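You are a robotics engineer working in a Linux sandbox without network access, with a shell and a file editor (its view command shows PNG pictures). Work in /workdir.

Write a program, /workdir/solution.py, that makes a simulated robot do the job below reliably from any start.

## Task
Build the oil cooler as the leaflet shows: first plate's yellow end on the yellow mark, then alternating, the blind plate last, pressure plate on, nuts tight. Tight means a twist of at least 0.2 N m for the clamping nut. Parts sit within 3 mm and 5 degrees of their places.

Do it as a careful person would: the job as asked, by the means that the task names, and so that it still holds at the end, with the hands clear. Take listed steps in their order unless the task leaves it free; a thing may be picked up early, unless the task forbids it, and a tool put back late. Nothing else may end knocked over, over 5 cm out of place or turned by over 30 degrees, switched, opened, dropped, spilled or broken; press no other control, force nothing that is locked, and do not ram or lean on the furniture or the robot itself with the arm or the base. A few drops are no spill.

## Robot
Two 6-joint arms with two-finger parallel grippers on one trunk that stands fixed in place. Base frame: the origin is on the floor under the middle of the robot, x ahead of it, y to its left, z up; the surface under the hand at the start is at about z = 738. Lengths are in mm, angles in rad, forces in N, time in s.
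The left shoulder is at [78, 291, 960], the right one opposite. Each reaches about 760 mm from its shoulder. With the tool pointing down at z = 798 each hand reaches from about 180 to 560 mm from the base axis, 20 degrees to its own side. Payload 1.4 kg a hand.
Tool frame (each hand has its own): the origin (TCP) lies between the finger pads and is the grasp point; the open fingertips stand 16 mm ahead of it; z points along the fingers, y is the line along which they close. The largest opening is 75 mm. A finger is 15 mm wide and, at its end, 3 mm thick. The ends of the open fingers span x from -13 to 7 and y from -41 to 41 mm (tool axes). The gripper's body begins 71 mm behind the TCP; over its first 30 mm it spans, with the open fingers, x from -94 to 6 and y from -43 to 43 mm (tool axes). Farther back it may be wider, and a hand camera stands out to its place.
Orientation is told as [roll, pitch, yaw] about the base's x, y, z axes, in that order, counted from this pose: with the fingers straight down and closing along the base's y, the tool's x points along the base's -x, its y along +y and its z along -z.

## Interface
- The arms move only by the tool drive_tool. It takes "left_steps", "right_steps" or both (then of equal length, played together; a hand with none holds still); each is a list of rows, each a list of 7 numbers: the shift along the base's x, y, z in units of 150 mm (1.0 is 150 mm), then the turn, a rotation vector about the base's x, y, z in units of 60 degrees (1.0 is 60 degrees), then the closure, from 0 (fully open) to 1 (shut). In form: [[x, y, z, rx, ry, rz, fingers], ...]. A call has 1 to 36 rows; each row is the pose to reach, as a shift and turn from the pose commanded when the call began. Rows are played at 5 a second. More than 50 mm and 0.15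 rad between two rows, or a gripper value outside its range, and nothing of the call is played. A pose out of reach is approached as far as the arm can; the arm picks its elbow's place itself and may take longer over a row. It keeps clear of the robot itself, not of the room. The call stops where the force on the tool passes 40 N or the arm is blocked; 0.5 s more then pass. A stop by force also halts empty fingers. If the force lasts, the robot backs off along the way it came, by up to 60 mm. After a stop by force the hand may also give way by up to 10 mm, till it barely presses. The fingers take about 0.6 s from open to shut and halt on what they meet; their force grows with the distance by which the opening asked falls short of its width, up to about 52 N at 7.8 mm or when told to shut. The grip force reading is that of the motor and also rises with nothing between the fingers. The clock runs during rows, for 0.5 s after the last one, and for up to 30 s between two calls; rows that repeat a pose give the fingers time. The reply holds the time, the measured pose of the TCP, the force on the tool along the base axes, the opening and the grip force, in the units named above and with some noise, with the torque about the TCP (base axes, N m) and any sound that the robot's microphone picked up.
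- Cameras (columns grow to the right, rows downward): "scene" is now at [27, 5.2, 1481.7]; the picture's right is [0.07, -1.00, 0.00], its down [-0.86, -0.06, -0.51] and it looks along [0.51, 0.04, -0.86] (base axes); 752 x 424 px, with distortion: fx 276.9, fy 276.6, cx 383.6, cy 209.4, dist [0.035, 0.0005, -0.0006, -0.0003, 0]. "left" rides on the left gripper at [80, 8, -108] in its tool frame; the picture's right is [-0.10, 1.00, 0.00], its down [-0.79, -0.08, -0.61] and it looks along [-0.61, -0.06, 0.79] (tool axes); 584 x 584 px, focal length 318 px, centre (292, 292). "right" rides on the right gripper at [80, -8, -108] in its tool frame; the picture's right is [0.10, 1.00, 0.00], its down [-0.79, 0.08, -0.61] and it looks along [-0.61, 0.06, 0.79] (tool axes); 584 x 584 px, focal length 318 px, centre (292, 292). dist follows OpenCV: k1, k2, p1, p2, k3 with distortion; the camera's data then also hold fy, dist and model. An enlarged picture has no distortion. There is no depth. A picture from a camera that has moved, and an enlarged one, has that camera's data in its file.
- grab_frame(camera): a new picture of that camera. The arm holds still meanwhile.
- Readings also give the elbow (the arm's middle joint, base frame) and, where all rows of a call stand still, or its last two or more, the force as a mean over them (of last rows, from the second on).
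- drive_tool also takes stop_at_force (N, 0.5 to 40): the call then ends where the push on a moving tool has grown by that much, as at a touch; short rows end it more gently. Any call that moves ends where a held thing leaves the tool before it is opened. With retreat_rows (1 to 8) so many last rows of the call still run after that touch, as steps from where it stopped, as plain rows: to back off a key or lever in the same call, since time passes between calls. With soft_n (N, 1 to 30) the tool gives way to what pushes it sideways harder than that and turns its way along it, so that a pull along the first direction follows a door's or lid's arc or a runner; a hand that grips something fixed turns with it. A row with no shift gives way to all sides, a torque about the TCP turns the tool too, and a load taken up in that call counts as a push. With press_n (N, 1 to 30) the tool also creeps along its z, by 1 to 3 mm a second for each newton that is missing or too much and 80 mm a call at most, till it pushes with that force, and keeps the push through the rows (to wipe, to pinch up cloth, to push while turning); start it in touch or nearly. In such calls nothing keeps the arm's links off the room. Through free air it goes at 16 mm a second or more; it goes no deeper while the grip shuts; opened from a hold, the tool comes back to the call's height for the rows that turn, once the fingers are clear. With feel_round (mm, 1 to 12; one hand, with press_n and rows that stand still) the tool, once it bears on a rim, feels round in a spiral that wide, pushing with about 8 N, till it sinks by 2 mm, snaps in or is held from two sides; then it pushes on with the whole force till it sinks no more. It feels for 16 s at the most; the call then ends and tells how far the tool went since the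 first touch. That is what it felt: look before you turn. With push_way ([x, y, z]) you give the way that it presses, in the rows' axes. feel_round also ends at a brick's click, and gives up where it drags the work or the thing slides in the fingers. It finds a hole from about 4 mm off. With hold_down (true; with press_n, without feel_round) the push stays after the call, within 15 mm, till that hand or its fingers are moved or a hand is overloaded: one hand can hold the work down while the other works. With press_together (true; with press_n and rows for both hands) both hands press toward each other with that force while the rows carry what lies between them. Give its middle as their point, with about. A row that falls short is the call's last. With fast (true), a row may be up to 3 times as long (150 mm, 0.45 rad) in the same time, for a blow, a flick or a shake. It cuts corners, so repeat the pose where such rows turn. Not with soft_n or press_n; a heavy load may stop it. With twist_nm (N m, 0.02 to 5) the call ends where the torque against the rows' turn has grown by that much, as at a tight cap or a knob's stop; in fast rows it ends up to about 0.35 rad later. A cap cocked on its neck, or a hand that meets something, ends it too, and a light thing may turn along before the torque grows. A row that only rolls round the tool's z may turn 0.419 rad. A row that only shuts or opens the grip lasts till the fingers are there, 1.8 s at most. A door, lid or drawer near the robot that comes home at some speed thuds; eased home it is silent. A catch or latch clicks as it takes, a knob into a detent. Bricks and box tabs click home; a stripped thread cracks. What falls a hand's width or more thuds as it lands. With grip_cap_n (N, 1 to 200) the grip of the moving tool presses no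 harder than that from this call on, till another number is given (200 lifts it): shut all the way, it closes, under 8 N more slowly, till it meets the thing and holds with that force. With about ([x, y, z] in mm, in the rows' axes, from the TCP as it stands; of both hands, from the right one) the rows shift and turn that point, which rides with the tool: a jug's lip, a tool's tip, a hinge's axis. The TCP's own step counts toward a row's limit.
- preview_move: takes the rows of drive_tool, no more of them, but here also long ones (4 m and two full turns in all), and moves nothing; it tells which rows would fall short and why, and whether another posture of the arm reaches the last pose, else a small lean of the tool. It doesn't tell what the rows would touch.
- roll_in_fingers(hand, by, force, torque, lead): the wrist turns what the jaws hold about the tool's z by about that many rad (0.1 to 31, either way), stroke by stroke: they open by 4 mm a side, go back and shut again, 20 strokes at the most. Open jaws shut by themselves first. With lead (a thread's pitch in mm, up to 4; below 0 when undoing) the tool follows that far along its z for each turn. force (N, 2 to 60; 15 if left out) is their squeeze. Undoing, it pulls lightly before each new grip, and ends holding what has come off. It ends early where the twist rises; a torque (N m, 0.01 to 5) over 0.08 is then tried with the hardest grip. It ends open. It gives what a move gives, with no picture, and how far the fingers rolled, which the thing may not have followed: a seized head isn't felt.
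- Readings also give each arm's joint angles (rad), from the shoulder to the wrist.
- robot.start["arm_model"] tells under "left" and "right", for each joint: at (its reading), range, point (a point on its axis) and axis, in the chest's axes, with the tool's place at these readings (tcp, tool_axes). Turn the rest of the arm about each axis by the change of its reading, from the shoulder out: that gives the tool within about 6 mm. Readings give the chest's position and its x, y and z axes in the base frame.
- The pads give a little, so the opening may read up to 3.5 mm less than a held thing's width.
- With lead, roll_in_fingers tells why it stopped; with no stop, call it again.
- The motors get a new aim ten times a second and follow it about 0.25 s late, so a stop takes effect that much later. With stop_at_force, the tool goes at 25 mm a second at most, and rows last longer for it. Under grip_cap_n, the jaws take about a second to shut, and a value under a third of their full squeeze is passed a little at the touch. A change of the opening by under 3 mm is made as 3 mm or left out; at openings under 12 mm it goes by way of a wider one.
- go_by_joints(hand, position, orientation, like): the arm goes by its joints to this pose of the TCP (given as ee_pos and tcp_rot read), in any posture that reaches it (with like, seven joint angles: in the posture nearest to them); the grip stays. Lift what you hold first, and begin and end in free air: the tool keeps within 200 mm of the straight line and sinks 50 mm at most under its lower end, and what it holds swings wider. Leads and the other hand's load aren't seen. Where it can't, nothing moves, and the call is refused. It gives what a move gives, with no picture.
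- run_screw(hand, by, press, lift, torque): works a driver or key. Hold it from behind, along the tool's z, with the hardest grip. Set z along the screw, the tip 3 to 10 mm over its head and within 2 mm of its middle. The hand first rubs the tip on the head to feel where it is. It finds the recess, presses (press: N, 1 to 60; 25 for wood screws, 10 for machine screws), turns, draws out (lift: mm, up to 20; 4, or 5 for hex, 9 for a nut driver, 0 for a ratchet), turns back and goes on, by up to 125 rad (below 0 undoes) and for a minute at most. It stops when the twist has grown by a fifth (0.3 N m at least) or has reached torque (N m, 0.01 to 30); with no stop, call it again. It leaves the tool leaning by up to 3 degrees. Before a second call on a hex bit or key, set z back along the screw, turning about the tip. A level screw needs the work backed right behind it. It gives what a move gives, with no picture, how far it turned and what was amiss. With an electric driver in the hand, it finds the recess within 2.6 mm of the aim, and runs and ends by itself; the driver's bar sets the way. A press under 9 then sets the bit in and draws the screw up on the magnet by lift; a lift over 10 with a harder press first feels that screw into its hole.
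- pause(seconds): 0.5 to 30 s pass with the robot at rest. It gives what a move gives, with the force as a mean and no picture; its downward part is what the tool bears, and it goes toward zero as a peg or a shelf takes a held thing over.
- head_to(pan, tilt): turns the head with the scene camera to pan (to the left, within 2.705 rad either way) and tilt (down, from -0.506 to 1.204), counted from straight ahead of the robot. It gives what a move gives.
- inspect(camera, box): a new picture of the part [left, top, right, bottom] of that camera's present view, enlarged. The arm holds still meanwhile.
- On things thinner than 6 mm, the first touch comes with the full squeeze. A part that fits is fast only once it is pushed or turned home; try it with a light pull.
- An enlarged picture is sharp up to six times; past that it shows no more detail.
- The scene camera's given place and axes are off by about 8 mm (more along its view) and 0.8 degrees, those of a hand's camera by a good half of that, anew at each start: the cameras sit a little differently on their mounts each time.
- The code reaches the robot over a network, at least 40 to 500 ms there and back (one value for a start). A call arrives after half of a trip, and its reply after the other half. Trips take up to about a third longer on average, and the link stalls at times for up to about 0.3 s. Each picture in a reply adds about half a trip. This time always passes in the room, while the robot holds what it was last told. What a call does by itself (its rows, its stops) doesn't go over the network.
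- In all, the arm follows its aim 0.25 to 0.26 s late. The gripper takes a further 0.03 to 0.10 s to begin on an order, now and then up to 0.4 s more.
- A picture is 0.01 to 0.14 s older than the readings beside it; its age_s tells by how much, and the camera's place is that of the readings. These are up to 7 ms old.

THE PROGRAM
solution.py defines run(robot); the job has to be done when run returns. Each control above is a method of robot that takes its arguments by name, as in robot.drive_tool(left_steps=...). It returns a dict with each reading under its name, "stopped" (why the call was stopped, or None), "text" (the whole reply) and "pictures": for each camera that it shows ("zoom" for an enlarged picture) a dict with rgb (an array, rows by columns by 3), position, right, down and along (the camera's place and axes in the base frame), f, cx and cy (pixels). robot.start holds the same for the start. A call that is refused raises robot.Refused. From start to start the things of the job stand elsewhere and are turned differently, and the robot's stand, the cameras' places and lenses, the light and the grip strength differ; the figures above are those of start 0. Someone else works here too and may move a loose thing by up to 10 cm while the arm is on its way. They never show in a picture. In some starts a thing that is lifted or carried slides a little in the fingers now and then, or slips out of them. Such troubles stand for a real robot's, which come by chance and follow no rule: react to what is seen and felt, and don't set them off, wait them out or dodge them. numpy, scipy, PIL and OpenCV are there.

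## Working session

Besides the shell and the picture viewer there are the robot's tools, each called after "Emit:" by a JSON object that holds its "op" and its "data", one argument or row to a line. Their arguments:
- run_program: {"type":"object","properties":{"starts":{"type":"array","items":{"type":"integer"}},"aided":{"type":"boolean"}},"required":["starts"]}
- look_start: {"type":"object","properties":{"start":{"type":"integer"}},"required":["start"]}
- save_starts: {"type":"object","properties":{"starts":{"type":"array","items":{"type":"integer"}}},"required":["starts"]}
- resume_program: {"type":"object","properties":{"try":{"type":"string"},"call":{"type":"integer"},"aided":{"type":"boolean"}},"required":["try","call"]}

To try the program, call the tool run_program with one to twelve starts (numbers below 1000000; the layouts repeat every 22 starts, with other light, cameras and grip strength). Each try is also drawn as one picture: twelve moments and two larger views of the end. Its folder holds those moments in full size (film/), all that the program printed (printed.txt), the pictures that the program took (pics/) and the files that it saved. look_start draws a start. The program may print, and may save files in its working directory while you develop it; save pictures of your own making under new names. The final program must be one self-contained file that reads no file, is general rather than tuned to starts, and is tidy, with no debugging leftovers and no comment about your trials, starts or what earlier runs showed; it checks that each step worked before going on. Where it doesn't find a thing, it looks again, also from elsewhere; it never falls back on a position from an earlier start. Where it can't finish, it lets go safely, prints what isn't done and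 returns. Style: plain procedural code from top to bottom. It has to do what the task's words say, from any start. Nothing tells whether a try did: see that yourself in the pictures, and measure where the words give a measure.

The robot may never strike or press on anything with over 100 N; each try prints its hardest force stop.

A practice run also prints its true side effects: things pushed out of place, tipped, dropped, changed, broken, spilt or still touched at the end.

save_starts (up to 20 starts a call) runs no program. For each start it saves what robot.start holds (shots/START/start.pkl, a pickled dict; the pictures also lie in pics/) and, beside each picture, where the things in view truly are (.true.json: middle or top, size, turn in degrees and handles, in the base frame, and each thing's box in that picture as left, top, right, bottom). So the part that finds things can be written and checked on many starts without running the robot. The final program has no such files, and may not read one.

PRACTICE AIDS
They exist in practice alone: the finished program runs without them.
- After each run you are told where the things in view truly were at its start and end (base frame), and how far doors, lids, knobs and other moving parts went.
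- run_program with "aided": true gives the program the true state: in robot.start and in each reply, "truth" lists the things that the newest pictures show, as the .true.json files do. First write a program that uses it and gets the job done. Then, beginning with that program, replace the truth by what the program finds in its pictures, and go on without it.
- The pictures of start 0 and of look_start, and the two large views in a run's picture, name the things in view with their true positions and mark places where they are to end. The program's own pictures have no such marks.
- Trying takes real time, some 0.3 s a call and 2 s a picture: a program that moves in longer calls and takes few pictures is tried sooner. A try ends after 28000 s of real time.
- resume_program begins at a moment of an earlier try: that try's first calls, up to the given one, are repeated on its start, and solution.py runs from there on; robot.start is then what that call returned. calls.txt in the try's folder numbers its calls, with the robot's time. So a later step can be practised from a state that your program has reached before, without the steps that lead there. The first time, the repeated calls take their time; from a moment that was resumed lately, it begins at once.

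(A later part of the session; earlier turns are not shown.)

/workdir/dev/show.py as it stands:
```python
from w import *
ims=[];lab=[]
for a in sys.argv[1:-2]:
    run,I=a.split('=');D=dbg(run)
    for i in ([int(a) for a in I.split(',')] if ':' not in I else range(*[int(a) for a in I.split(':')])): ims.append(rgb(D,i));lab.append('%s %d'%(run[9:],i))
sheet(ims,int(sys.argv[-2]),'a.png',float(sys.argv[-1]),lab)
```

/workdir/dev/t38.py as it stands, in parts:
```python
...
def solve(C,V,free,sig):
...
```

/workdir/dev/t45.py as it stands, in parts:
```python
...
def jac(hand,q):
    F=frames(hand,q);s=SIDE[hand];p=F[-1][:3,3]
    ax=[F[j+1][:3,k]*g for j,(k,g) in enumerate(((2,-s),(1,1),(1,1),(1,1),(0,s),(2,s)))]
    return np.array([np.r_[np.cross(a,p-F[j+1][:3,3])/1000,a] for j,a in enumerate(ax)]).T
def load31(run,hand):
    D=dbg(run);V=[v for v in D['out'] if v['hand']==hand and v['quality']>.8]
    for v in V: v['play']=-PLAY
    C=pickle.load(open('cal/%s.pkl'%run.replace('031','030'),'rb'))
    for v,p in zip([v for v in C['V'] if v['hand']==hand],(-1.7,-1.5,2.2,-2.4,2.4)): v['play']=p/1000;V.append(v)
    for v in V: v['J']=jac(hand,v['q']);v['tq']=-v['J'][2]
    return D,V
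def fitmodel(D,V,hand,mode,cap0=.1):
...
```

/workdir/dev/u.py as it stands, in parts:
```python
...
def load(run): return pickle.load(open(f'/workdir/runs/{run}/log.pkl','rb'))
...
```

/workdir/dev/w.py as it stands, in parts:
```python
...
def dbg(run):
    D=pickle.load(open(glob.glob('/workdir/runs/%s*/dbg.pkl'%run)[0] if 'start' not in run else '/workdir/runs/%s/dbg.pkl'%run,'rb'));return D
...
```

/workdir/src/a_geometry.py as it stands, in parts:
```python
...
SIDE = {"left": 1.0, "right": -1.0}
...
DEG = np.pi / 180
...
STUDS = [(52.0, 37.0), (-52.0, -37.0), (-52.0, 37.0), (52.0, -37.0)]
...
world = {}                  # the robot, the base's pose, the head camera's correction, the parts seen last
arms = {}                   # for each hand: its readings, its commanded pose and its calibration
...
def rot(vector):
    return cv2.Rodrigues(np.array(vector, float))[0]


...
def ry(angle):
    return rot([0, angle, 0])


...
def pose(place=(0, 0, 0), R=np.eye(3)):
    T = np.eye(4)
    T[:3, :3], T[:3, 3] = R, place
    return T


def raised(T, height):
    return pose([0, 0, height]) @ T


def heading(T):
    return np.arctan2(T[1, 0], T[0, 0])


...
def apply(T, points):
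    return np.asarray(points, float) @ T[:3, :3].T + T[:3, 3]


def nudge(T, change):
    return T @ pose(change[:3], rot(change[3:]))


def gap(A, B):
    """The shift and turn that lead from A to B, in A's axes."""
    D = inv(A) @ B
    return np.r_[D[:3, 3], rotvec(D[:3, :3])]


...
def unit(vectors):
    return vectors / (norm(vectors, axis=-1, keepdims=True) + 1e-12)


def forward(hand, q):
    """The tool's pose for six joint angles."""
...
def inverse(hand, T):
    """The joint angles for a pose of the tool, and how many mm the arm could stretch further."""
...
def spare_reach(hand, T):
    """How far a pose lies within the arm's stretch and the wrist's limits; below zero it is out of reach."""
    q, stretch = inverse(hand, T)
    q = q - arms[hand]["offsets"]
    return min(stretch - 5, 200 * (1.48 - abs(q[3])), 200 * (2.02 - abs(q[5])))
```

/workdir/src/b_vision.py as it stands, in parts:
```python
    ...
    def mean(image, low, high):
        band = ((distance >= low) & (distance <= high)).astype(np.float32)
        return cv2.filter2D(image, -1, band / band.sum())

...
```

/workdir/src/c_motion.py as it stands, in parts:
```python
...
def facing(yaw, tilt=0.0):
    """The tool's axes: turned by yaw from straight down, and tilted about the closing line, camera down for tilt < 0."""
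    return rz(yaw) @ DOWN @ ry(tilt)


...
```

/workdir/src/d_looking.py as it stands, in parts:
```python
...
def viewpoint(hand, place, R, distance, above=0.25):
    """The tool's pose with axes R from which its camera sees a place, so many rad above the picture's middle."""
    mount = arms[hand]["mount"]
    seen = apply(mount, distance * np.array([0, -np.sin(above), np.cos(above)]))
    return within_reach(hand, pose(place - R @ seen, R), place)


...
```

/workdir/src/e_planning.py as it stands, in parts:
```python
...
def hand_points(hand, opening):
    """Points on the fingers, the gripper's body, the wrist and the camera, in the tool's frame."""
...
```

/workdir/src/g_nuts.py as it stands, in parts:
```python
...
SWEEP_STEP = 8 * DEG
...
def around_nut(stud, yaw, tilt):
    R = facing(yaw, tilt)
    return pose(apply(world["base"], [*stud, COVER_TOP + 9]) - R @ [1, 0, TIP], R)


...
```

```bash
cd /workdir/dev && cat > t46.py <<'EOF'
from t45 import *
rng=np.random.default_rng(0)
def far(V,n,first):
    S=[V[first%len(V)]]
    while len(S)<n: S.append(max(V,key=lambda v:min(norm(v['q']-s['q']) for s in S)))
    return S
def fit2(D,VV,stand,hinge,knee=.9):
    B0=D['world']['base']
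    per=[.02]*3+[.05,.05,.03]+[5]*3+[.01]*3+([10,10,10,.01,.02] if stand else [1e-6]*5)+([.3]*3 if hinge else [1e-6]*3)
    sp=np.array([15,15,15,.015]+per*2);n=len(per)
    def errs(x,VV):
        y=x*sp;B=nudge(B0,[*y[:3],0,0,y[3]]);out=[];fin=[]
        for i,h in enumerate(SIDE):
            p=y[4+i*n:4+(i+1)*n];a=D['arms'][h];M=nudge(a['given mount'],p[6:12])
            S=B0@pose(p[12:15],rot(B0[:3,:3].T@[p[15],p[16],0]))@inv(B0)
            for v in VV[h]:
                q=v['q']+p[:6]+np.r_[v['play'],p[17:20]*max(0,knee-v['q'][2]),0,0]
                out.append(gap(B,S@forward(h,q)@M@v['seen']))
            fin+=[apply(M,t)/[1.2,.6,1.5] for t in a['fingers']]
        return np.array(out),fin
    def f(x):
        e,fin=errs(x,VV);return np.concatenate([x,(e/W).ravel()]+fin)
    r=least_squares(f,np.zeros(len(sp)),max_nfev=12)
    return lambda VV: errs(r.x,VV)[0]
for s in sys.argv[1:]:
    run='031_start'+s;A={h:load31(run,h)[1] for h in SIDE};D=dbg(run)
    U={h:[v for v in A[h] if v['q'][2]>1.0] for h in SIDE};S={h:[v for v in A[h] if v['q'][2]<.8] for h in SIDE}
    sets=dict(old={h:A[h][-5:] for h in SIDE},un={h:far(U[h],6,0) for h in SIDE},mix={h:far(U[h],5,0)+far(S[h],3,0) for h in SIDE})
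    for name,st,hi in (('old',0,0),('un',0,0),('un',1,0),('mix',0,0),('mix',1,0),('mix',0,1),('mix',1,1)):
        g=fit2(D,sets[name],st,hi);o=[]
        for h in SIDE:
            for X in (U,S):
                e=g({k:X[k] if k==h else [] for k in SIDE});d=norm(e[:,:3],axis=1);o.append('%4.1f/%4.1f/z%3.1f/%2.0f'%(np.sqrt((d**2).mean()),d.max(),abs(e[:,2]).max(),1000*norm(e[:,3:],axis=1).max()))
        print(s,name.ljust(4),st,hi,' L un %s st %s | R un %s st %s'%tuple(o),flush=True)
EOF
(python t46.py 6 11 > /tmp/a.txt &  python t46.py 13 15 > /tmp/b.txt; wait); cat /tmp/a.txt /tmp/b.txt; ls ../shots | head -30; python -c "
import json;d=json.load(open('/workdir/shots/0/pics/000_scene.true.json'));print(type(d));print([ (x['name']) for x in (d if isinstance(d,list) else d['things'])])"
```

```text
6 old  0 0  L un  2.5/ 5.3/z2.4/13 st  1.7/ 3.7/z1.9/ 6 | R un 13.5/18.0/z5.0/24 st  6.5/12.2/z2.2/13
6 un   0 0  L un  1.4/ 2.9/z1.5/14 st  1.7/ 2.6/z1.7/11 | R un  1.8/ 3.4/z1.8/17 st 12.7/20.5/z2.4/22
6 un   1 0  L un  1.1/ 1.8/z1.5/ 7 st  1.9/ 2.8/z1.8/ 6 | R un  1.1/ 2.1/z1.7/ 6 st 13.4/22.4/z3.4/26
6 mix  0 0  L un  1.8/ 3.3/z1.8/12 st  1.3/ 1.9/z0.9/ 8 | R un  4.0/ 8.1/z2.9/13 st  8.4/14.9/z1.1/18
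6 mix  1 0  L un  1.0/ 2.5/z1.3/ 8 st  0.9/ 1.2/z0.8/ 5 | R un  3.7/ 7.5/z2.5/ 9 st  8.7/15.8/z1.2/21
6 mix  0 1  L un  1.6/ 3.2/z1.9/12 st  1.2/ 1.9/z0.4/ 9 | R un  3.6/ 7.0/z3.1/14 st  8.6/14.3/z2.1/18
6 mix  1 1  L un  1.1/ 2.0/z1.9/ 7 st  1.1/ 1.8/z1.4/ 7 | R un  3.2/ 6.2/z2.3/ 8 st  8.9/15.1/z1.6/21
11 old  0 0  L un  3.9/ 8.6/z6.4/21 st  2.0/ 3.5/z1.4/ 9 | R un  8.8/14.4/z10.3/26 st  3.4/ 6.5/z2.0/17
11 un   0 0  L un  1.9/ 3.3/z2.4/18 st  1.8/ 2.4/z2.0/13 | R un  1.7/ 3.1/z2.7/12 st 11.7/16.1/z5.4/28
11 un   1 0  L un  1.2/ 2.5/z1.9/10 st  1.5/ 2.2/z1.4/ 4 | R un  1.2/ 2.4/z1.7/ 7 st 11.3/15.7/z5.7/25
11 mix  0 0  L un  2.1/ 4.3/z2.7/18 st  1.4/ 1.8/z1.6/11 | R un  2.7/ 6.0/z2.9/13 st  6.2/ 8.7/z1.4/21
11 mix  1 0  L un  1.0/ 2.1/z1.4/ 9 st  0.6/ 0.8/z0.5/ 5 | R un  2.5/ 6.2/z2.5/13 st  6.5/10.4/z2.3/20
11 mix  0 1  L un  2.1/ 3.8/z2.4/19 st  1.1/ 1.5/z1.2/11 | R un  2.0/ 3.6/z2.6/12 st  5.1/ 8.3/z2.0/21
11 mix  1 1  L un  1.1/ 2.4/z1.9/10 st  0.9/ 1.4/z1.1/ 6 | R un  2.0/ 3.7/z1.9/11 st  5.6/10.4/z2.1/19
13 old  0 0  L un  2.2/ 5.0/z3.8/11 st  1.2/ 1.6/z0.9/ 4 | R un  3.7/ 7.5/z6.4/19 st  3.0/ 4.0/z2.3/ 7
13 un   0 0  L un  1.3/ 2.4/z1.4/14 st  1.5/ 1.7/z1.4/ 9 | R un  2.0/ 3.8/z1.6/16 st  6.5/10.2/z4.7/15
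13 un   1 0  L un  1.1/ 2.0/z1.3/ 9 st  1.3/ 1.4/z1.0/ 5 | R un  1.3/ 2.4/z1.7/12 st  6.1/10.2/z4.1/13
13 mix  0 0  L un  1.7/ 3.3/z1.7/13 st  1.1/ 1.4/z0.7/ 8 | R un  3.6/ 6.1/z3.1/19 st  2.9/ 4.5/z1.8/13
13 mix  1 0  L un  1.1/ 2.0/z1.5/ 9 st  0.7/ 0.8/z0.3/ 5 | R un  3.1/ 5.8/z2.9/16 st  3.0/ 4.3/z2.3/ 9
13 mix  0 1  L un  1.4/ 3.2/z1.6/15 st  0.9/ 1.0/z0.3/ 8 | R un  2.9/ 5.5/z2.4/15 st  3.2/ 6.2/z2.9/17
13 mix  1 1  L un  1.1/ 2.1/z1.4/ 9 st  0.7/ 0.8/z0.1/ 3 | R un  2.6/ 5.0/z2.0/13 st  3.1/ 6.1/z2.9/15
15 old  0 0  L un  5.6/ 9.6/z5.3/18 st  3.5/ 4.8/z1.1/ 9 | R un  2.9/ 5.5/z4.5/20 st  2.0/ 3.0/z1.6/11
15 un   0 0  L un  1.9/ 3.9/z2.0/14 st  8.5/12.8/z4.2/11 | R un  1.6/ 2.8/z2.0/13 st  2.5/ 5.6/z1.6/13
15 un   1 0  L un  1.5/ 3.1/z2.5/ 9 st  9.1/13.5/z4.6/11 | R un  0.9/ 1.8/z1.4/ 7 st  2.2/ 5.6/z1.0/ 6
15 mix  0 0  L un  3.6/ 7.3/z3.0/12 st  4.5/ 5.9/z1.0/ 7 | R un  2.2/ 3.8/z2.3/11 st  2.1/ 3.2/z1.0/11
15 mix  1 0  L un  3.3/ 6.0/z3.2/11 st  4.6/ 6.0/z1.4/ 7 | R un  1.4/ 2.5/z1.9/ 8 st  1.8/ 3.4/z1.0/ 6
15 mix  0 1  L un  2.9/ 4.9/z2.2/13 st  4.2/ 6.4/z1.1/ 8 | R un  2.0/ 3.6/z2.1/11 st  2.0/ 3.1/z0.8/11
15 mix  1 1  L un  2.6/ 4.2/z2.7/10 st  4.3/ 6.5/z1.3/ 7 | R un  1.4/ 2.3/z1.8/ 7 st  1.8/ 3.4/z1.1/ 6
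0
1
10
11
12
13
14
15
16
17
18
19
2
3
4
5
6
7
8
9
<class 'dict'>
['channel plate', 'channel plate', 'channel plate', 'channel plate', 'channel plate', 'channel plate', 'channel plate', 'channel plate', 'blind plate', 'pressure plate', 'clamping nut', 'clamping nut', 'clamping nut', 'clamping nut', 'distance tube', 'drive shaft']
```

```bash
cd /workdir/dev && python - <<'EOF'
s=open('t46.py').read()
s=s.replace("def fit2(D,VV,stand,hinge,knee=.9):","def fit2(D,VV,stand,hinge,knee=.9,fw=1):")
s=s.replace("np.concatenate([x,(e/W).ravel()]+fin)","np.concatenate([x,(e/W).ravel()]+[a*fw for a in fin])")
s=s.replace("    return lambda VV","    fit2.fin=[np.round(a*[1.2,.6,1.5],1) for a in errs(r.x,VV)[1][::2]]\n    return lambda VV")
s=s.replace("(('old',0,0),('un',0,0),('un',1,0),('mix',0,0),('mix',1,0),('mix',0,1),('mix',1,1))","(('old',0,1),('un',0,1),('un',1,1),('mix',0,1),('mix',0,5))").replace("fit2(D,sets[name],st,hi)","fit2(D,sets[name],st,0,fw=hi)").replace("%tuple(o),","%tuple(o),*fit2.fin,")
open('t47.py','w').write(s)
EOF
(python t47.py 6 11 > /tmp/a.txt &  python t47.py 13 15 > /tmp/b.txt; wait); cat /tmp/a.txt /tmp/b.txt
```

```text
6 old  0 1  L un  2.5/ 5.3/z2.4/13 st  1.7/ 3.7/z1.9/ 6 | R un 13.5/18.0/z5.0/24 st  6.5/12.2/z2.2/13 [1.3 0.  1.9] [ 2.1 -0.5  4.5]
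6 un   0 1  L un  1.4/ 2.9/z1.5/14 st  1.7/ 2.6/z1.7/11 | R un  1.8/ 3.4/z1.8/17 st 12.7/20.5/z2.4/22 [ 1.1 -0.1  2.4] [0.9 0.2 4.5]
6 un   1 1  L un  1.1/ 1.8/z1.5/ 7 st  1.9/ 2.8/z1.8/ 6 | R un  1.1/ 2.1/z1.7/ 6 st 13.4/22.4/z3.4/26 [1.1 0.1 1.3] [1.  0.  1.6]
6 mix  0 1  L un  1.8/ 3.3/z1.8/12 st  1.3/ 1.9/z0.9/ 8 | R un  4.0/ 8.1/z2.9/13 st  8.4/14.9/z1.1/18 [ 0.9 -0.1  3.1] [-0.3  0.4  9.9]
6 mix  0 5  L un  1.9/ 4.3/z2.7/13 st  1.6/ 2.2/z1.4/ 8 | R un  3.0/ 4.7/z2.7/17 st 10.1/19.0/z2.4/18 [ 0.3 -0.   0.3] [0.2 0.1 1.4]
11 old  0 1  L un  3.9/ 8.6/z6.4/21 st  2.0/ 3.5/z1.4/ 9 | R un  8.8/14.4/z10.3/26 st  3.4/ 6.5/z2.0/17 [ 0.8 -0.6  1.8] [1.3 0.2 3.3]
11 un   0 1  L un  1.9/ 3.3/z2.4/18 st  1.8/ 2.4/z2.0/13 | R un  1.7/ 3.1/z2.7/12 st 11.7/16.1/z5.4/28 [ 0.5 -0.1  2.9] [1.5 0.5 2.3]
11 un   1 1  L un  1.2/ 2.5/z1.9/10 st  1.5/ 2.2/z1.4/ 4 | R un  1.2/ 2.4/z1.7/ 7 st 11.3/15.7/z5.7/25 [0.6 0.1 1.6] [1.3 0.2 1.5]
11 mix  0 1  L un  2.1/ 4.3/z2.7/18 st  1.4/ 1.8/z1.6/11 | R un  2.7/ 6.0/z2.9/13 st  6.2/ 8.7/z1.4/21 [ 0.4 -0.3  2.9] [ 0.5 -0.3  6.5]
11 mix  0 5  L un  2.1/ 4.3/z3.1/18 st  1.8/ 2.4/z2.2/10 | R un  2.9/ 5.9/z3.1/19 st  6.4/ 8.9/z2.1/21 [ 0.1 -0.   0.2] [ 0.3 -0.   1. ]
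13 old  0 1  L un  2.2/ 5.0/z3.8/11 st  1.2/ 1.6/z0.9/ 4 | R un  3.7/ 7.5/z6.4/19 st  3.0/ 4.0/z2.3/ 7 [ 0.7 -0.3  0.9] [ 0.3 -0.6  3.5]
13 un   0 1  L un  1.3/ 2.4/z1.4/14 st  1.5/ 1.7/z1.4/ 9 | R un  2.0/ 3.8/z1.6/16 st  6.5/10.2/z4.7/15 [ 1.  -0.3  3.3] [0.7 0.  2.7]
13 un   1 1  L un  1.1/ 2.0/z1.3/ 9 st  1.3/ 1.4/z1.0/ 5 | R un  1.3/ 2.4/z1.7/12 st  6.1/10.2/z4.1/13 [ 1.2 -0.   1.5] [ 0.7 -0.1  2. ]
13 mix  0 1  L un  1.7/ 3.3/z1.7/13 st  1.1/ 1.4/z0.7/ 8 | R un  3.6/ 6.1/z3.1/19 st  2.9/ 4.5/z1.8/13 [ 0.7 -0.4  4.5] [ 0.6 -0.3  6. ]
13 mix  0 5  L un  1.4/ 2.8/z2.3/15 st  1.4/ 1.8/z1.5/11 | R un  3.6/ 5.7/z3.4/18 st  3.5/ 5.1/z2.3/12 [ 0.3 -0.   0.7] [ 0.2 -0.   0.9]
15 old  0 1  L un  5.6/ 9.6/z5.3/18 st  3.5/ 4.8/z1.1/ 9 | R un  2.9/ 5.5/z4.5/20 st  2.0/ 3.0/z1.6/11 [0.5 0.6 4.2] [ 1.9 -0.4  1.9]
15 un   0 1  L un  1.9/ 3.9/z2.0/14 st  8.5/12.8/z4.2/11 | R un  1.6/ 2.8/z2.0/13 st  2.5/ 5.6/z1.6/13 [ 0.8 -0.5  4.4] [0.8 0.1 1.8]
15 un   1 1  L un  1.5/ 3.1/z2.5/ 9 st  9.1/13.5/z4.6/11 | R un  0.9/ 1.8/z1.4/ 7 st  2.2/ 5.6/z1.0/ 6 [ 1.3 -0.2  1.8] [1.  0.  2.3]
15 mix  0 1  L un  3.6/ 7.3/z3.0/12 st  4.5/ 5.9/z1.0/ 7 | R un  2.2/ 3.8/z2.3/11 st  2.1/ 3.2/z1.0/11 [ 0.5 -0.3  9.1] [ 1.  -0.1  3.7]
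15 mix  0 5  L un  3.0/ 5.4/z3.7/18 st  5.4/ 8.8/z1.9/11 | R un  2.4/ 4.7/z2.4/13 st  2.7/ 4.5/z1.9/11 [ 0.5 -0.   1.3] [ 0.3 -0.   0.5]
```

```bash
cd /workdir/dev && cat > t48.py <<'EOF'
from w import *
B={}
for d in sorted(glob.glob('/workdir/runs/0[123]*_start*/dbg.pkl')):
    s=int(d.split('start')[1].split('/')[0])%22
    if s in B: continue
    try: D=pickle.load(open(d,'rb'));B[s]=D['world']['base'];A=D['arms']
    except Exception as e: pass
pickle.dump(B,open('bases.pkl','wb'))
for s in sorted(B): print(s,B[s][:3,3].round(0),round(heading(B[s])/DEG))
EOF
python t48.py; python -c "
import pickle;d=pickle.load(open('t5.pkl','rb'));print(type(d),len(d)); k=list(d)[0] if isinstance(d,dict) else 0; print(str(d[k])[:600])"
```

```text
0 [508.  69. 795.] 90
1 [535.  16. 801.] 88
2 [528. 111. 801.] 96
3 [504. 129. 798.] 96
4 [518.  24. 791.] 87
5 [529.  12. 803.] 94
6 [533.  31. 792.] 90
7 [534.  -3. 788.] 92
8 [492.  82. 789.] 95
9 [522.  75. 798.] 96
10 [510. 132. 795.] 95
11 [510. -16. 798.] 89
12 [536.  59. 796.] 91
13 [492.  62. 796.] 88
14 [523.  80. 804.] 90
15 [486.  44. 790.] 89
16 [ 498. -154.  800.] 91
17 [499. 153. 791.] 92
18 [544.  83. 805.] 85
19 [538.  98. 801.] 83
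<class 'dict'> 12
(array([[ 5.74080549e-03, -9.99983521e-01,  0.00000000e+00,
         5.07716205e+02],
       [ 9.99983521e-01,  5.74080549e-03,  0.00000000e+00,
         7.52353181e+01],
       [ 0.00000000e+00,  0.00000000e+00,  1.00000000e+00,
         7.87289339e+02],
       [ 0.00000000e+00,  0.00000000e+00,  0.00000000e+00,
         1.00000000e+00]]), [{'name': 'channel plate', 'centre': [369.0, 332.0, 753.0], 'size': [190.0, 58.0, 4.0], 'yaw': -91.0, 'tilt': 0, 'foot_top_z': [751.0, 755.0]}, {'name': 'channel plate', 'centre': [457.0, 331.0, 753.0], 'size': [190.0, 58.0, 4.0], 'yaw': -91.0, 'tilt': 0, '
```

```bash
cd /workdir/dev && cat > t49.py <<'EOF'
from w import *
B=pickle.load(open('bases.pkl','rb'));D=dbg('029_start7');arms.update(D['arms'])
for a in arms.values(): a['offsets']=np.zeros(6);a['mount']=a['given mount']
def info(yaw,tilt,pitch,dist):
    o=[]
    for b in B.values():
        for h,s in SIDE.items():
            T=viewpoint(h,b[:3,3],ry(-pitch*DEG)@facing(s*yaw*DEG,tilt*DEG),dist);q,st=inverse(h,T)
            cam=(T@arms[h]['mount'])[:3,3]-b[:3,3]
            o.append([st,apply(T,hand_points(h,75))[:,2].min()-b[2,3],T[0,3],s*T[1,3],np.arcsin(unit(cam)[2])/DEG,*q])
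    return np.array(o)
if __name__=='__main__':
  for v in [(-20,10,0,330),(-30,-15,0,340),(-90,-10,0,310),(-100,20,0,270),(50,25,0,270)]:
    o=info(*v);print(v,o.min(0)[:5].round(0),np.median(o,0).round(1))
  for v in itertools.product((-120,-90,-60,-30,0,30,60),(-30,-15,0,15),(0,15,30),(280,340)):
    o=info(*v);m=o.min(0)
    if m[1]>100 and np.median(o[:,0])>40 and m[2]>230 and m[3]>-200 and m[4]>40: print(v,m[:5].round(0),np.median(o,0).round(1))
EOF
python t49.py
```

```text
(-20, 10, 0, 330) [  5. 146. 413. -70.  47.] [  9.7 164.3 442.8  50.2  54.7   0.5   0.8   0.6   1.5   1.5   0.2]
(-30, -15, 0, 340) [  6. 156. 395. -81.  46.] [ 31.1 168.3 428.8  58.7  51.6   0.6   0.6   0.9   1.3   1.6   0. ]
(-90, -10, 0, 310) [  5. 127. 470. -53.  46.] [  8.1 143.7 503.2  83.6  53.2   0.5   0.9   0.6   1.4   1.4  -1.1]
(-100, 20, 0, 270) [  5. 105. 406. -76.  51.] [  5.7 111.1 475.4   9.9  68.1   0.8   1.    0.5   1.4   1.9  -0.9]
(50, 25, 0, 270) [  5. 105. 456. -71.  62.] [  5.8 110.8 497.   49.9  71.    0.3   1.1   0.5   1.4   1.1   1.1]
(-120, -30, 30, 340) [ 34. 139. 481. -27.  47.] [ 77.7 140.  515.2 127.   47.2   0.3   0.5   1.4   1.    1.2  -1.8]
(-120, -15, 30, 280) [ 21. 107. 451. -95.  58.] [102.1 108.3 485.   58.2  58.3   0.6   0.5   1.5   0.7   1.6  -1.6]
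(-120, -15, 30, 340) [ 24. 159. 445. -64.  58.] [ 93.8 159.3 479.4  89.2  58.3   0.5   0.4   1.5   0.9   1.6  -1.6]
(-120, 0, 30, 280) [   6.  104.  428. -121.   62.] [ 87.4 109.1 462.1  25.7  65.5   0.8   0.6   1.4   0.8   1.9  -1.4]
(-120, 0, 30, 340) [   5.  158.  412. -101.   63.] [ 84.1 163.7 446.7  45.1  65.5   0.8   0.5   1.4   0.9   1.9  -1.4]
(-120, 15, 30, 340) [   6.  134.  372. -124.   54.] [ 49.9 156.3 414.4  -2.3  65.3   1.    0.7   1.1   1.1   2.2  -1.1]
(-90, -15, 15, 280) [  6. 106. 454. -82.  48.] [ 60.4 108.1 488.5  69.4  50.1   0.5   0.6   1.2   0.9   1.5  -1.1]
(-90, -15, 15, 340) [  5. 154. 444. -47.  50.] [ 59.4 154.3 478.6 106.6  50.1   0.5   0.5   1.2   1.1   1.4  -1.1]
(-90, -15, 30, 340) [ 82. 129. 399. -47.  44.] [157.9 129.9 434.  106.6  44.3   0.6   0.2   1.8   0.6   1.6  -1.1]
(-90, 0, 30, 340) [  7. 144. 388. -93.  52.] [ 90.9 148.8 423.3  55.7  54.5   0.8   0.4   1.4   0.9   1.9  -0.9]
(-60, -15, 15, 280) [ 17. 100. 420. -91.  43.] [ 95.1 100.7 454.5  62.1  43.3   0.6   0.5   1.5   0.7   1.6  -0.5]
(-60, -15, 15, 340) [ 38. 141. 391. -58.  43.] [108.9 141.9 426.3  95.4  43.3   0.5   0.3   1.6   0.8   1.6  -0.5]
(-60, 0, 30, 340) [  6. 134. 363. -99.  44.] [ 96.9 135.7 398.4  51.3  45.4   0.8   0.4   1.5   0.9   1.9  -0.3]
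(30, 15, 30, 280) [   6.  104.  413. -139.   49.] [ 52.5 110.4 447.9   7.2  51.5   0.6   0.6   1.2   1.    1.6   1.1]
(30, 15, 30, 340) [   5.  151.  376. -138.   49.] [ 54.8 157.4 410.7   4.9  51.5   0.6   0.5   1.2   1.1   1.6   1.1]
(60, 0, 30, 340) [   6.  127.  355. -191.   42.] [ 91.  129.8 389.1 -45.1  42.7   0.9   0.4   1.4   0.9   2.    1.8]
(60, 15, 30, 280) [  34.  103.  410. -146.   53.] [108.7 103.7 444.2   8.6  53.4   0.5   0.4   1.6   0.7   1.6   1.5]
(60, 15, 30, 340) [  28.  151.  375. -152.   53.] [106.5 151.9 409.    2.3  53.4   0.6   0.3   1.5   0.8   1.6   1.6]
```

```bash
cd /workdir/dev && grep -B1 -E 'hover' ../runs/029_start12/notes.txt | grep -v '^--' | cut -c1-130 | head -60; grep -E 'hover' ../runs/029_start7/notes.txt | cut -c1-100
```

```text
[c84 p58 256s] held plate [-0.01  0.06  0.06 -0.03  0.04 -0.02] 0.80 57.00
[c85 p58 258s] hover [0.38 0.57 0.22] 14.59 -1.00
[c105 p65 302s] held plate [ 0.05 -0.   -0.09 -0.06  0.02 -0.03] 0.79 57.00
[c106 p65 303s] hover [0.28 0.64 0.16] 13.58 -1.00
[c113 p68 318s] held plate [-0.06 -0.02 -0.01  0.02  0.07 -0.02] 0.78 57.00
[c116 p68 323s] hover [0.63 0.54 0.14] 13.35 -1.00
[c123 p71 339s] held plate [-0.12 -0.04  0.04  0.06  0.1   0.01] 0.78 57.00
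[c130 p71 348s] hover [0.32 2.47 0.1 ] 14.19 -1.00
[c137 p74 365s] held plate [-0.02 -0.06 -0.02  0.06  0.04  0.05] 0.76 57.00
[c138 p74 367s] hover [0.23 0.83 0.14] 16.59 -1.00
[c158 p81 407s] held plate [ 0.01  0.06  0.06 -0.06  0.03 -0.02] 0.78 57.00
[c160 p81 410s] hover [0.89 0.75 0.19] 14.38 -1.00
[c198 p92 494s] held plate [ 0.16 -0.08 -0.2  -0.15 -0.08 -0.04] 0.77 56.90
[c203 p92 502s] hover [0.76 0.78 0.27] 13.17 0.00
[c210 p95 517s] held plate [ 0.13 -0.04 -0.17 -0.21 -0.06 -0.02] 0.77 56.90
[c215 p95 525s] hover [0.69 1.87 0.07] 14.24 0.00
[c222 p98 540s] held plate [ 0.08 -0.05 -0.15 -0.14 -0.03 -0.04] 0.76 56.90
[c227 p98 549s] hover [0.17 0.65 0.1 ] 15.17 0.00
[c258 p105 595s] held plate [-0.01  0.01  0.02 -0.01 -0.   -0.01] 0.88 56.80
[c260 p105 599s] hover [0.65 0.72 0.35] 12.50 -8.00
[c301 p116 679s] held plate [ 0.11 -0.02 -0.11  0.1  -0.04 -0.01] 0.78 56.60
[c302 p116 681s] hover [0.66 0.69 0.28] 15.61 -1.00
[c339 p127 747s] held plate [ 0.07 -0.01  0.02  0.03 -0.02  0.01] 0.81 56.60
[c340 p127 749s] hover [0.13 0.01 0.31] 20.18 -1.00
[c382 p138 829s] held plate [-0.02 -0.06 -0.05  0.2   0.02  0.02] 0.79 56.60
[c385 p138 835s] hover [0.89 0.49 0.03] 13.20 -1.00
[c392 p141 852s] held plate [ 0.   -0.01 -0.06 -0.16  0.   -0.  ] 0.76 56.60
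[c393 p141 854s] hover [0.81 2.16 0.27] 17.12 -1.00
[c487 p162 1016s] held plate [-0.07  0.03  0.01  0.02  0.06  0.01] 0.78 56.60
[c490 p162 1021s] hover [0.6  0.32 0.17] 16.63 -1.00
[c512 p169 1055s] held cover [-0.51 -0.16 -0.26 -0.04 -0.05  0.07] 0.82 13.80
[c513 p169 1057s] hover [0.53 0.39 0.26] 17.59 0.00
[c520 p172 1071s] held cover [-0.08 -0.01 -0.06 -0.02 -0.03  0.03] 0.82 13.80
[c522 p172 1074s] hover [0.58 0.49 0.12] 22.48 0.00
[c67 p36 156s] hover [0.25 0.99 0.16] 19.33 -6.00
[c91 p43 207s] hover [0.87 0.5  0.2 ] 18.91 -5.00
[c117 p50 251s] hover [0.48 1.03 0.24] 18.63 -5.00
[c139 p57 295s] hover [0.42 0.66 0.1 ] 19.79 -6.00
[c170 p64 344s] hover [0.49 0.57 0.19] 21.10 -5.00
[c219 p75 437s] hover [0.47 0.42 0.13] 17.56 -5.00
[c259 p86 507s] hover [0.31 0.38 0.1 ] 21.16 -5.00
[c297 p97 581s] hover [0.41 0.99 0.16] 20.42 -6.00
[c337 p108 655s] hover [0.48 0.54 0.15] 18.51 -5.00
[c360 p115 696s] hover [0.14 0.41 0.11] 27.18 0.00
```

```bash
cd /workdir/dev && python show.py 029_start12=58,59,66,105,139,170 3 0.8
```

```text
(no output)
```

View /workdir/dev/a.png

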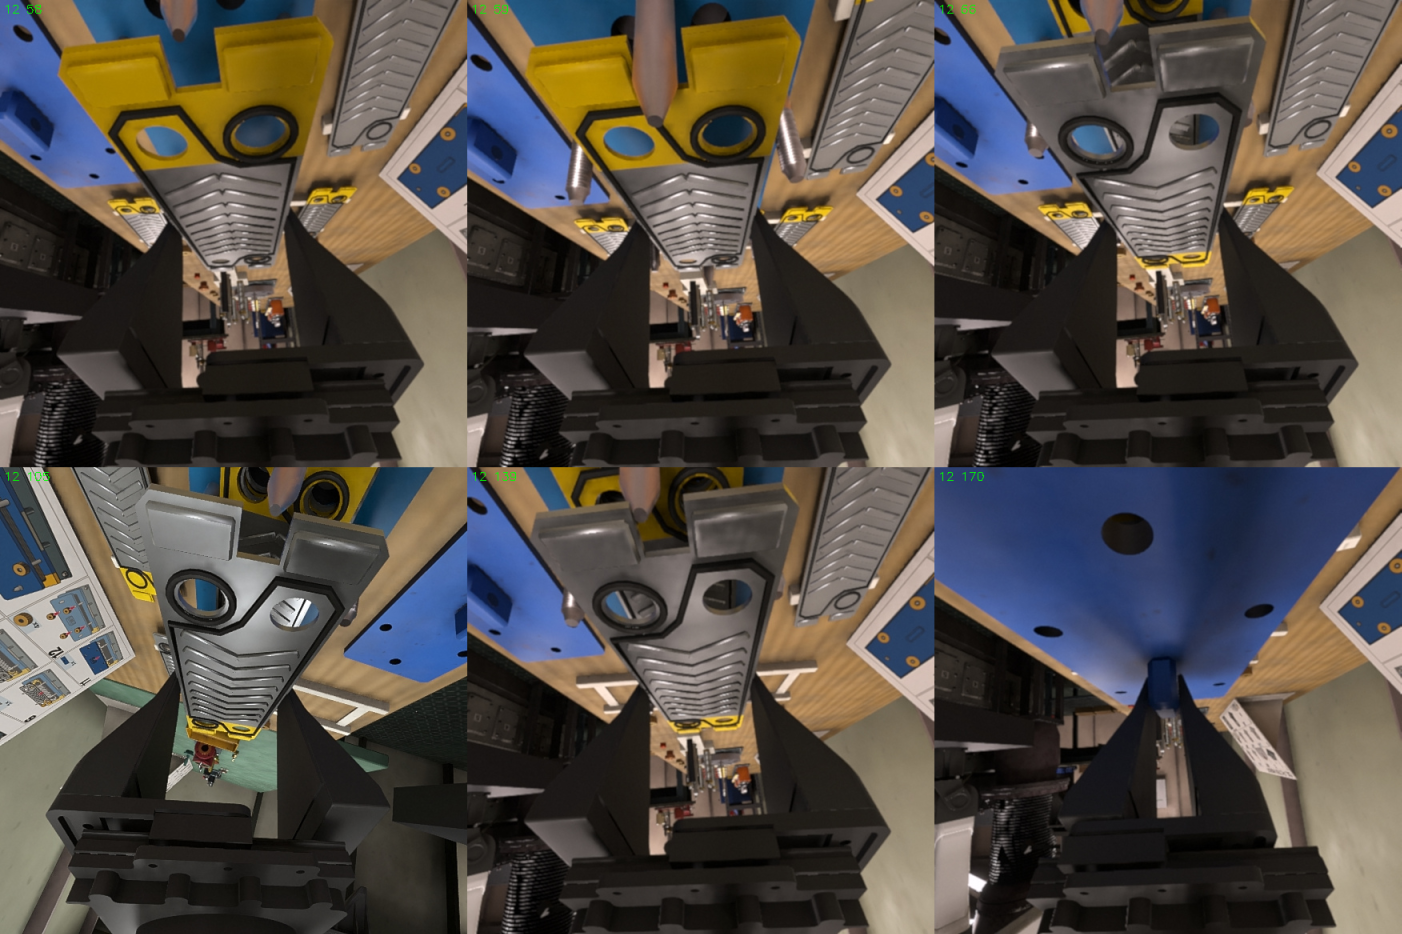

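```bash
cd /workdir/dev && cat > t50.py <<'EOF'
from w import *
B=pickle.load(open('bases.pkl','rb'));D=dbg('029_start7');arms.update(D['arms'])
for a in arms.values(): a['offsets']=np.zeros(6);a['mount']=a['given mount']
def ws(stud,th,tmax):
    best = None, [],0
    for tilt, hand in itertools.product(np.arange(-14, tmax, -4) * DEG, SIDE):
        poses = [around_nut(stud, yaw, tilt) for yaw in np.arange(np.pi, -np.pi, -SWEEP_STEP)]
        for reached, stretch in itertools.groupby(poses, lambda T: spare_reach(hand, T) > 15 and inverse(hand,T)[1]>th):
            sweep = list(stretch)
            if reached and len(sweep) > len(best[1]) + 1: best = hand, sweep,tilt
    return '%s%3d/%2d'%((best[0] or '-')[0],8*(len(best[1])-1),-best[2]/DEG+.5)
for s in sorted(B):
    world['base']=B[s]
    print('%2d'%s,' | '.join(' '.join(ws(st,th,tm) for st in STUDS) for th,tm in ((20,-39),(35,-39),(45,-39))))
EOF
python t50.py
```

```text
 0 l216/14 l 96/34 l160/18 l144/30 | l216/14 l 88/38 l144/30 l128/34 | l216/14 l 80/38 l136/34 l128/38
 1 l160/18 r 96/38 r152/34 l104/38 | l144/26 r 72/38 r136/34 l 88/38 | l144/38 r 64/38 r112/30 l 72/38
 2 l216/14 l104/38 l160/30 l136/30 | l216/14 l 88/38 l144/34 l120/30 | l216/14 l 72/38 l128/30 l120/38
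 3 l216/14 l136/38 l208/14 l200/14 | l216/14 l120/38 l208/14 l152/26 | l216/14 l 96/34 l160/18 l136/26
 4 l208/14 r112/38 r152/18 l120/34 | l176/14 r 96/38 r136/26 l 96/34 | l160/26 r 80/38 r136/34 l 88/34
 5 l176/14 r 96/38 r144/26 l104/34 | l144/26 r 80/38 r136/34 l 96/38 | l144/34 r 64/38 r120/30 l 88/38
 6 l208/14 r 80/38 r136/26 l104/34 | l160/26 r 64/38 r136/38 l 88/34 | l144/30 r 48/38 r120/34 l 88/38
 7 l152/18 r 88/34 r152/18 l104/38 | l136/26 r 80/38 r144/30 l 88/38 | l136/38 r 72/38 r128/30 l 72/38
 8 l216/14 l128/38 l216/14 l200/14 | l216/14 l112/38 l160/18 l160/38 | l216/14 l 88/34 l152/34 l144/30
 9 l216/14 l 96/38 l152/38 l144/38 | l216/14 l 80/38 l128/34 l128/38 | l216/14 l 64/38 l120/34 l112/34
10 l216/14 l120/30 l208/14 l160/14 | l216/14 l120/38 l208/14 l144/26 | l216/14 l104/38 l160/22 l144/38
11 l184/14 r128/38 r216/14 l112/38 | l152/26 r104/34 r200/14 l 96/38 | l136/26 r104/38 r152/18 l 80/38
12 l216/14 l 72/38 l128/34 l112/34 | l176/14 l 48/38 l120/38 l112/38 | l152/22 l 24/38 l104/34 l 96/38
13 l216/14 l120/38 l208/14 l144/22 | l216/14 l104/38 l160/30 l144/38 | l216/14 l 88/38 l144/30 l120/30
14 l216/14 l 96/38 l152/26 l128/34 | l216/14 l 80/38 l136/30 l120/38 | l216/14 l 64/38 l136/38 l104/34
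15 l208/14 r120/34 r208/14 l152/22 | l208/14 r104/38 r152/18 l136/30 | l208/14 r 88/34 r144/26 l136/38
16 r216/14 r208/14 r216/14 r136/26 | r216/14 r160/26 r216/14 r136/38 | r216/14 r144/26 r216/14 r120/34
17 l216/14 l136/26 l216/14 l208/14 | l216/14 l136/38 l216/14 l152/14 | l216/14 l120/34 l216/14 l144/22
18 l208/14 l 80/38 l136/30 l104/34 | l160/18 l 64/38 l120/30 l 96/38 | l144/22 l 32/38 l120/38 l 88/38
19 l216/14 l 96/38 l144/18 l120/38 | l208/14 l 80/38 l144/38 l104/38 | l152/18 l 64/38 l128/34 l 96/38
```

```bash
cd /workdir/dev && cat > t51.py <<'EOF'
from t45 import *
B=pickle.load(open('bases.pkl','rb'))
VIEWS=[(-20,10,0,330),(-30,-15,0,340),(-60,-15,15,340),(-90,-10,0,310),(-120,-15,30,300),(-90,0,30,340),(30,15,30,300),(60,15,30,320)]
h='right'
for run in sys.argv[1:]:
  D,V=load31(run,h);f=fitmodel(D,V,h,'inf');y=f.y;arms.update(D['arms']);a=arms[h];a['mount']=a['given mount']
  def true(q):
    J=jac(h,q);d=np.linalg.solve(J,y[16:22]);g=min(1,f.cap/np.abs(d).max())
    return forward(h,q+y[4:10]+g*d+np.r_[0,y[22:26]*-J[2][1:5],0])
  for s in (1,6,12,8):
    b=B[s].copy();b[1,3]*=-1;world['base']=b;a['offsets']=np.zeros(6)
    Q=[inverse(h,viewpoint(h,b[:3,3],ry(-p*DEG)@facing(-yw*DEG,t*DEG),d))[0] for yw,t,p,d in VIEWS]
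    sp=np.array([.02]*3+[.05,.05,.03])
    r=least_squares(lambda x:np.concatenate([x]+[gap(b,forward(h,q+x*sp)@inv(true(q))@b)/W for q in Q]),np.zeros(6));a['offsets']=r.x*sp
    print(run,s,'offsets',(a['offsets']*1000).round(0))
    def err(T): return (true(inverse(h,T)[0]-a['offsets'])-T)[:3,3]
    for stud in STUDS[1::2]:
      for th in (20,35,45):
        best=[]
        for tilt in np.arange(-14,-39,-4)*DEG:
          poses=[around_nut(stud,yaw,tilt) for yaw in np.arange(np.pi,-np.pi,-SWEEP_STEP)]
          for ok,st in itertools.groupby(poses,lambda T:spare_reach(h,T)>15 and inverse(h,T)[1]>th):
            st=list(st)
            if ok and len(st)>len(best)+1: best=st
        if len(best)<3: continue
        e=np.array([err(T) for T in best]);m=err(raised(best[len(best)//2],28))
        print('   ',stud,th,len(best)*8-8,'mid',m.round(1),'dx',(e-m)[::2,0].round(0),'dz',np.abs(e-m)[:,2].max().round(1))
EOF
python t51.py 031_start6
```

```text
031_start6 1 offsets [-50.  64. -77.  89.  -8. -53.]
    (-52.0, -37.0) 20 104 mid [1.5 3.5 0.8] dx [-0. -0. -1. -1. -0.  1.  3.] dz 2.4
    (-52.0, -37.0) 35 88 mid [1.5 3.5 0.8] dx [ 0. -1. -1. -0.  1.  2.] dz 2.0
    (-52.0, -37.0) 45 72 mid [1.5 3.5 0.8] dx [-0. -1. -1. -0.  1.] dz 1.5
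    (52.0, -37.0) 20 32 mid [1.5 3.7 2.8] dx [-1. -0.  0.] dz 0.6
031_start6 6 offsets [-50.  65. -77.  89.  -8. -53.]
    (-52.0, -37.0) 20 104 mid [2.4 4.1 1.6] dx [-2. -0. -1. -1. -0.  1.  3.] dz 2.1
    (-52.0, -37.0) 35 88 mid [2.4 4.1 1.6] dx [ 0. -1. -1. -0.  0.  2.] dz 1.8
    (-52.0, -37.0) 45 88 mid [1.5 3.6 1. ] dx [ 0. -1. -1. -0.  1.  2.] dz 2.1
    (52.0, -37.0) 20 56 mid [1.5 3.  2.7] dx [-1. -1. -0.  1.] dz 1.0
    (52.0, -37.0) 35 24 mid [1.5 3.  2.7] dx [-1. -0.] dz 0.5
031_start6 12 offsets [-50.  66. -75.  84.  -8. -52.]
    (-52.0, -37.0) 20 112 mid [2.4 4.5 1.9] dx [-3. -0. -1. -1. -0.  1.  2.  4.] dz 2.5
    (-52.0, -37.0) 35 96 mid [2.4 4.5 1.9] dx [ 0. -0. -1. -0.  0.  2.  3.] dz 2.1
    (-52.0, -37.0) 45 96 mid [1.6 4.2 1.2] dx [ 1. -0. -1. -0.  0.  2.  4.] dz 2.4
    (52.0, -37.0) 20 72 mid [1.1 2.7 2.9] dx [-1. -1. -1.  0.  1.] dz 1.5
    (52.0, -37.0) 35 48 mid [1.1 2.7 2.9] dx [-1. -1.  0.  1.] dz 0.8
    (52.0, -37.0) 45 32 mid [1.1 2.7 2.9] dx [-1. -0.  1.] dz 0.6
031_start6 8 offsets [-57.  58. -55.  68.  -9. -58.]
    (-52.0, -37.0) 20 160 mid [2.9 7.1 4.1] dx [-5. -1. -1. -1. -1. -0.  0.  1.  2.  3.  1.] dz 2.1
    (-52.0, -37.0) 35 144 mid [1.7 6.5 2.6] dx [-0. -0. -1. -1. -0.  0.  1.  2.  3.  4.] dz 3.2
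    (-52.0, -37.0) 45 128 mid [1.7 6.5 2.6] dx [ 0. -0. -1. -1. -0.  0.  1.  2.  4.] dz 2.8
    (52.0, -37.0) 20 128 mid [-1.3  3.1  2.6] dx [ 1. -0. -1. -1. -0.  1.  2.  3.  5.] dz 3.5
    (52.0, -37.0) 35 104 mid [-0.8  3.5  3.2] dx [-0. -1. -1. -1.  0.  1.  2.] dz 2.4
    (52.0, -37.0) 45 104 mid [-1.3  3.1  2.6] dx [-0. -1. -1. -1.  0.  1.  3.] dz 2.8
```

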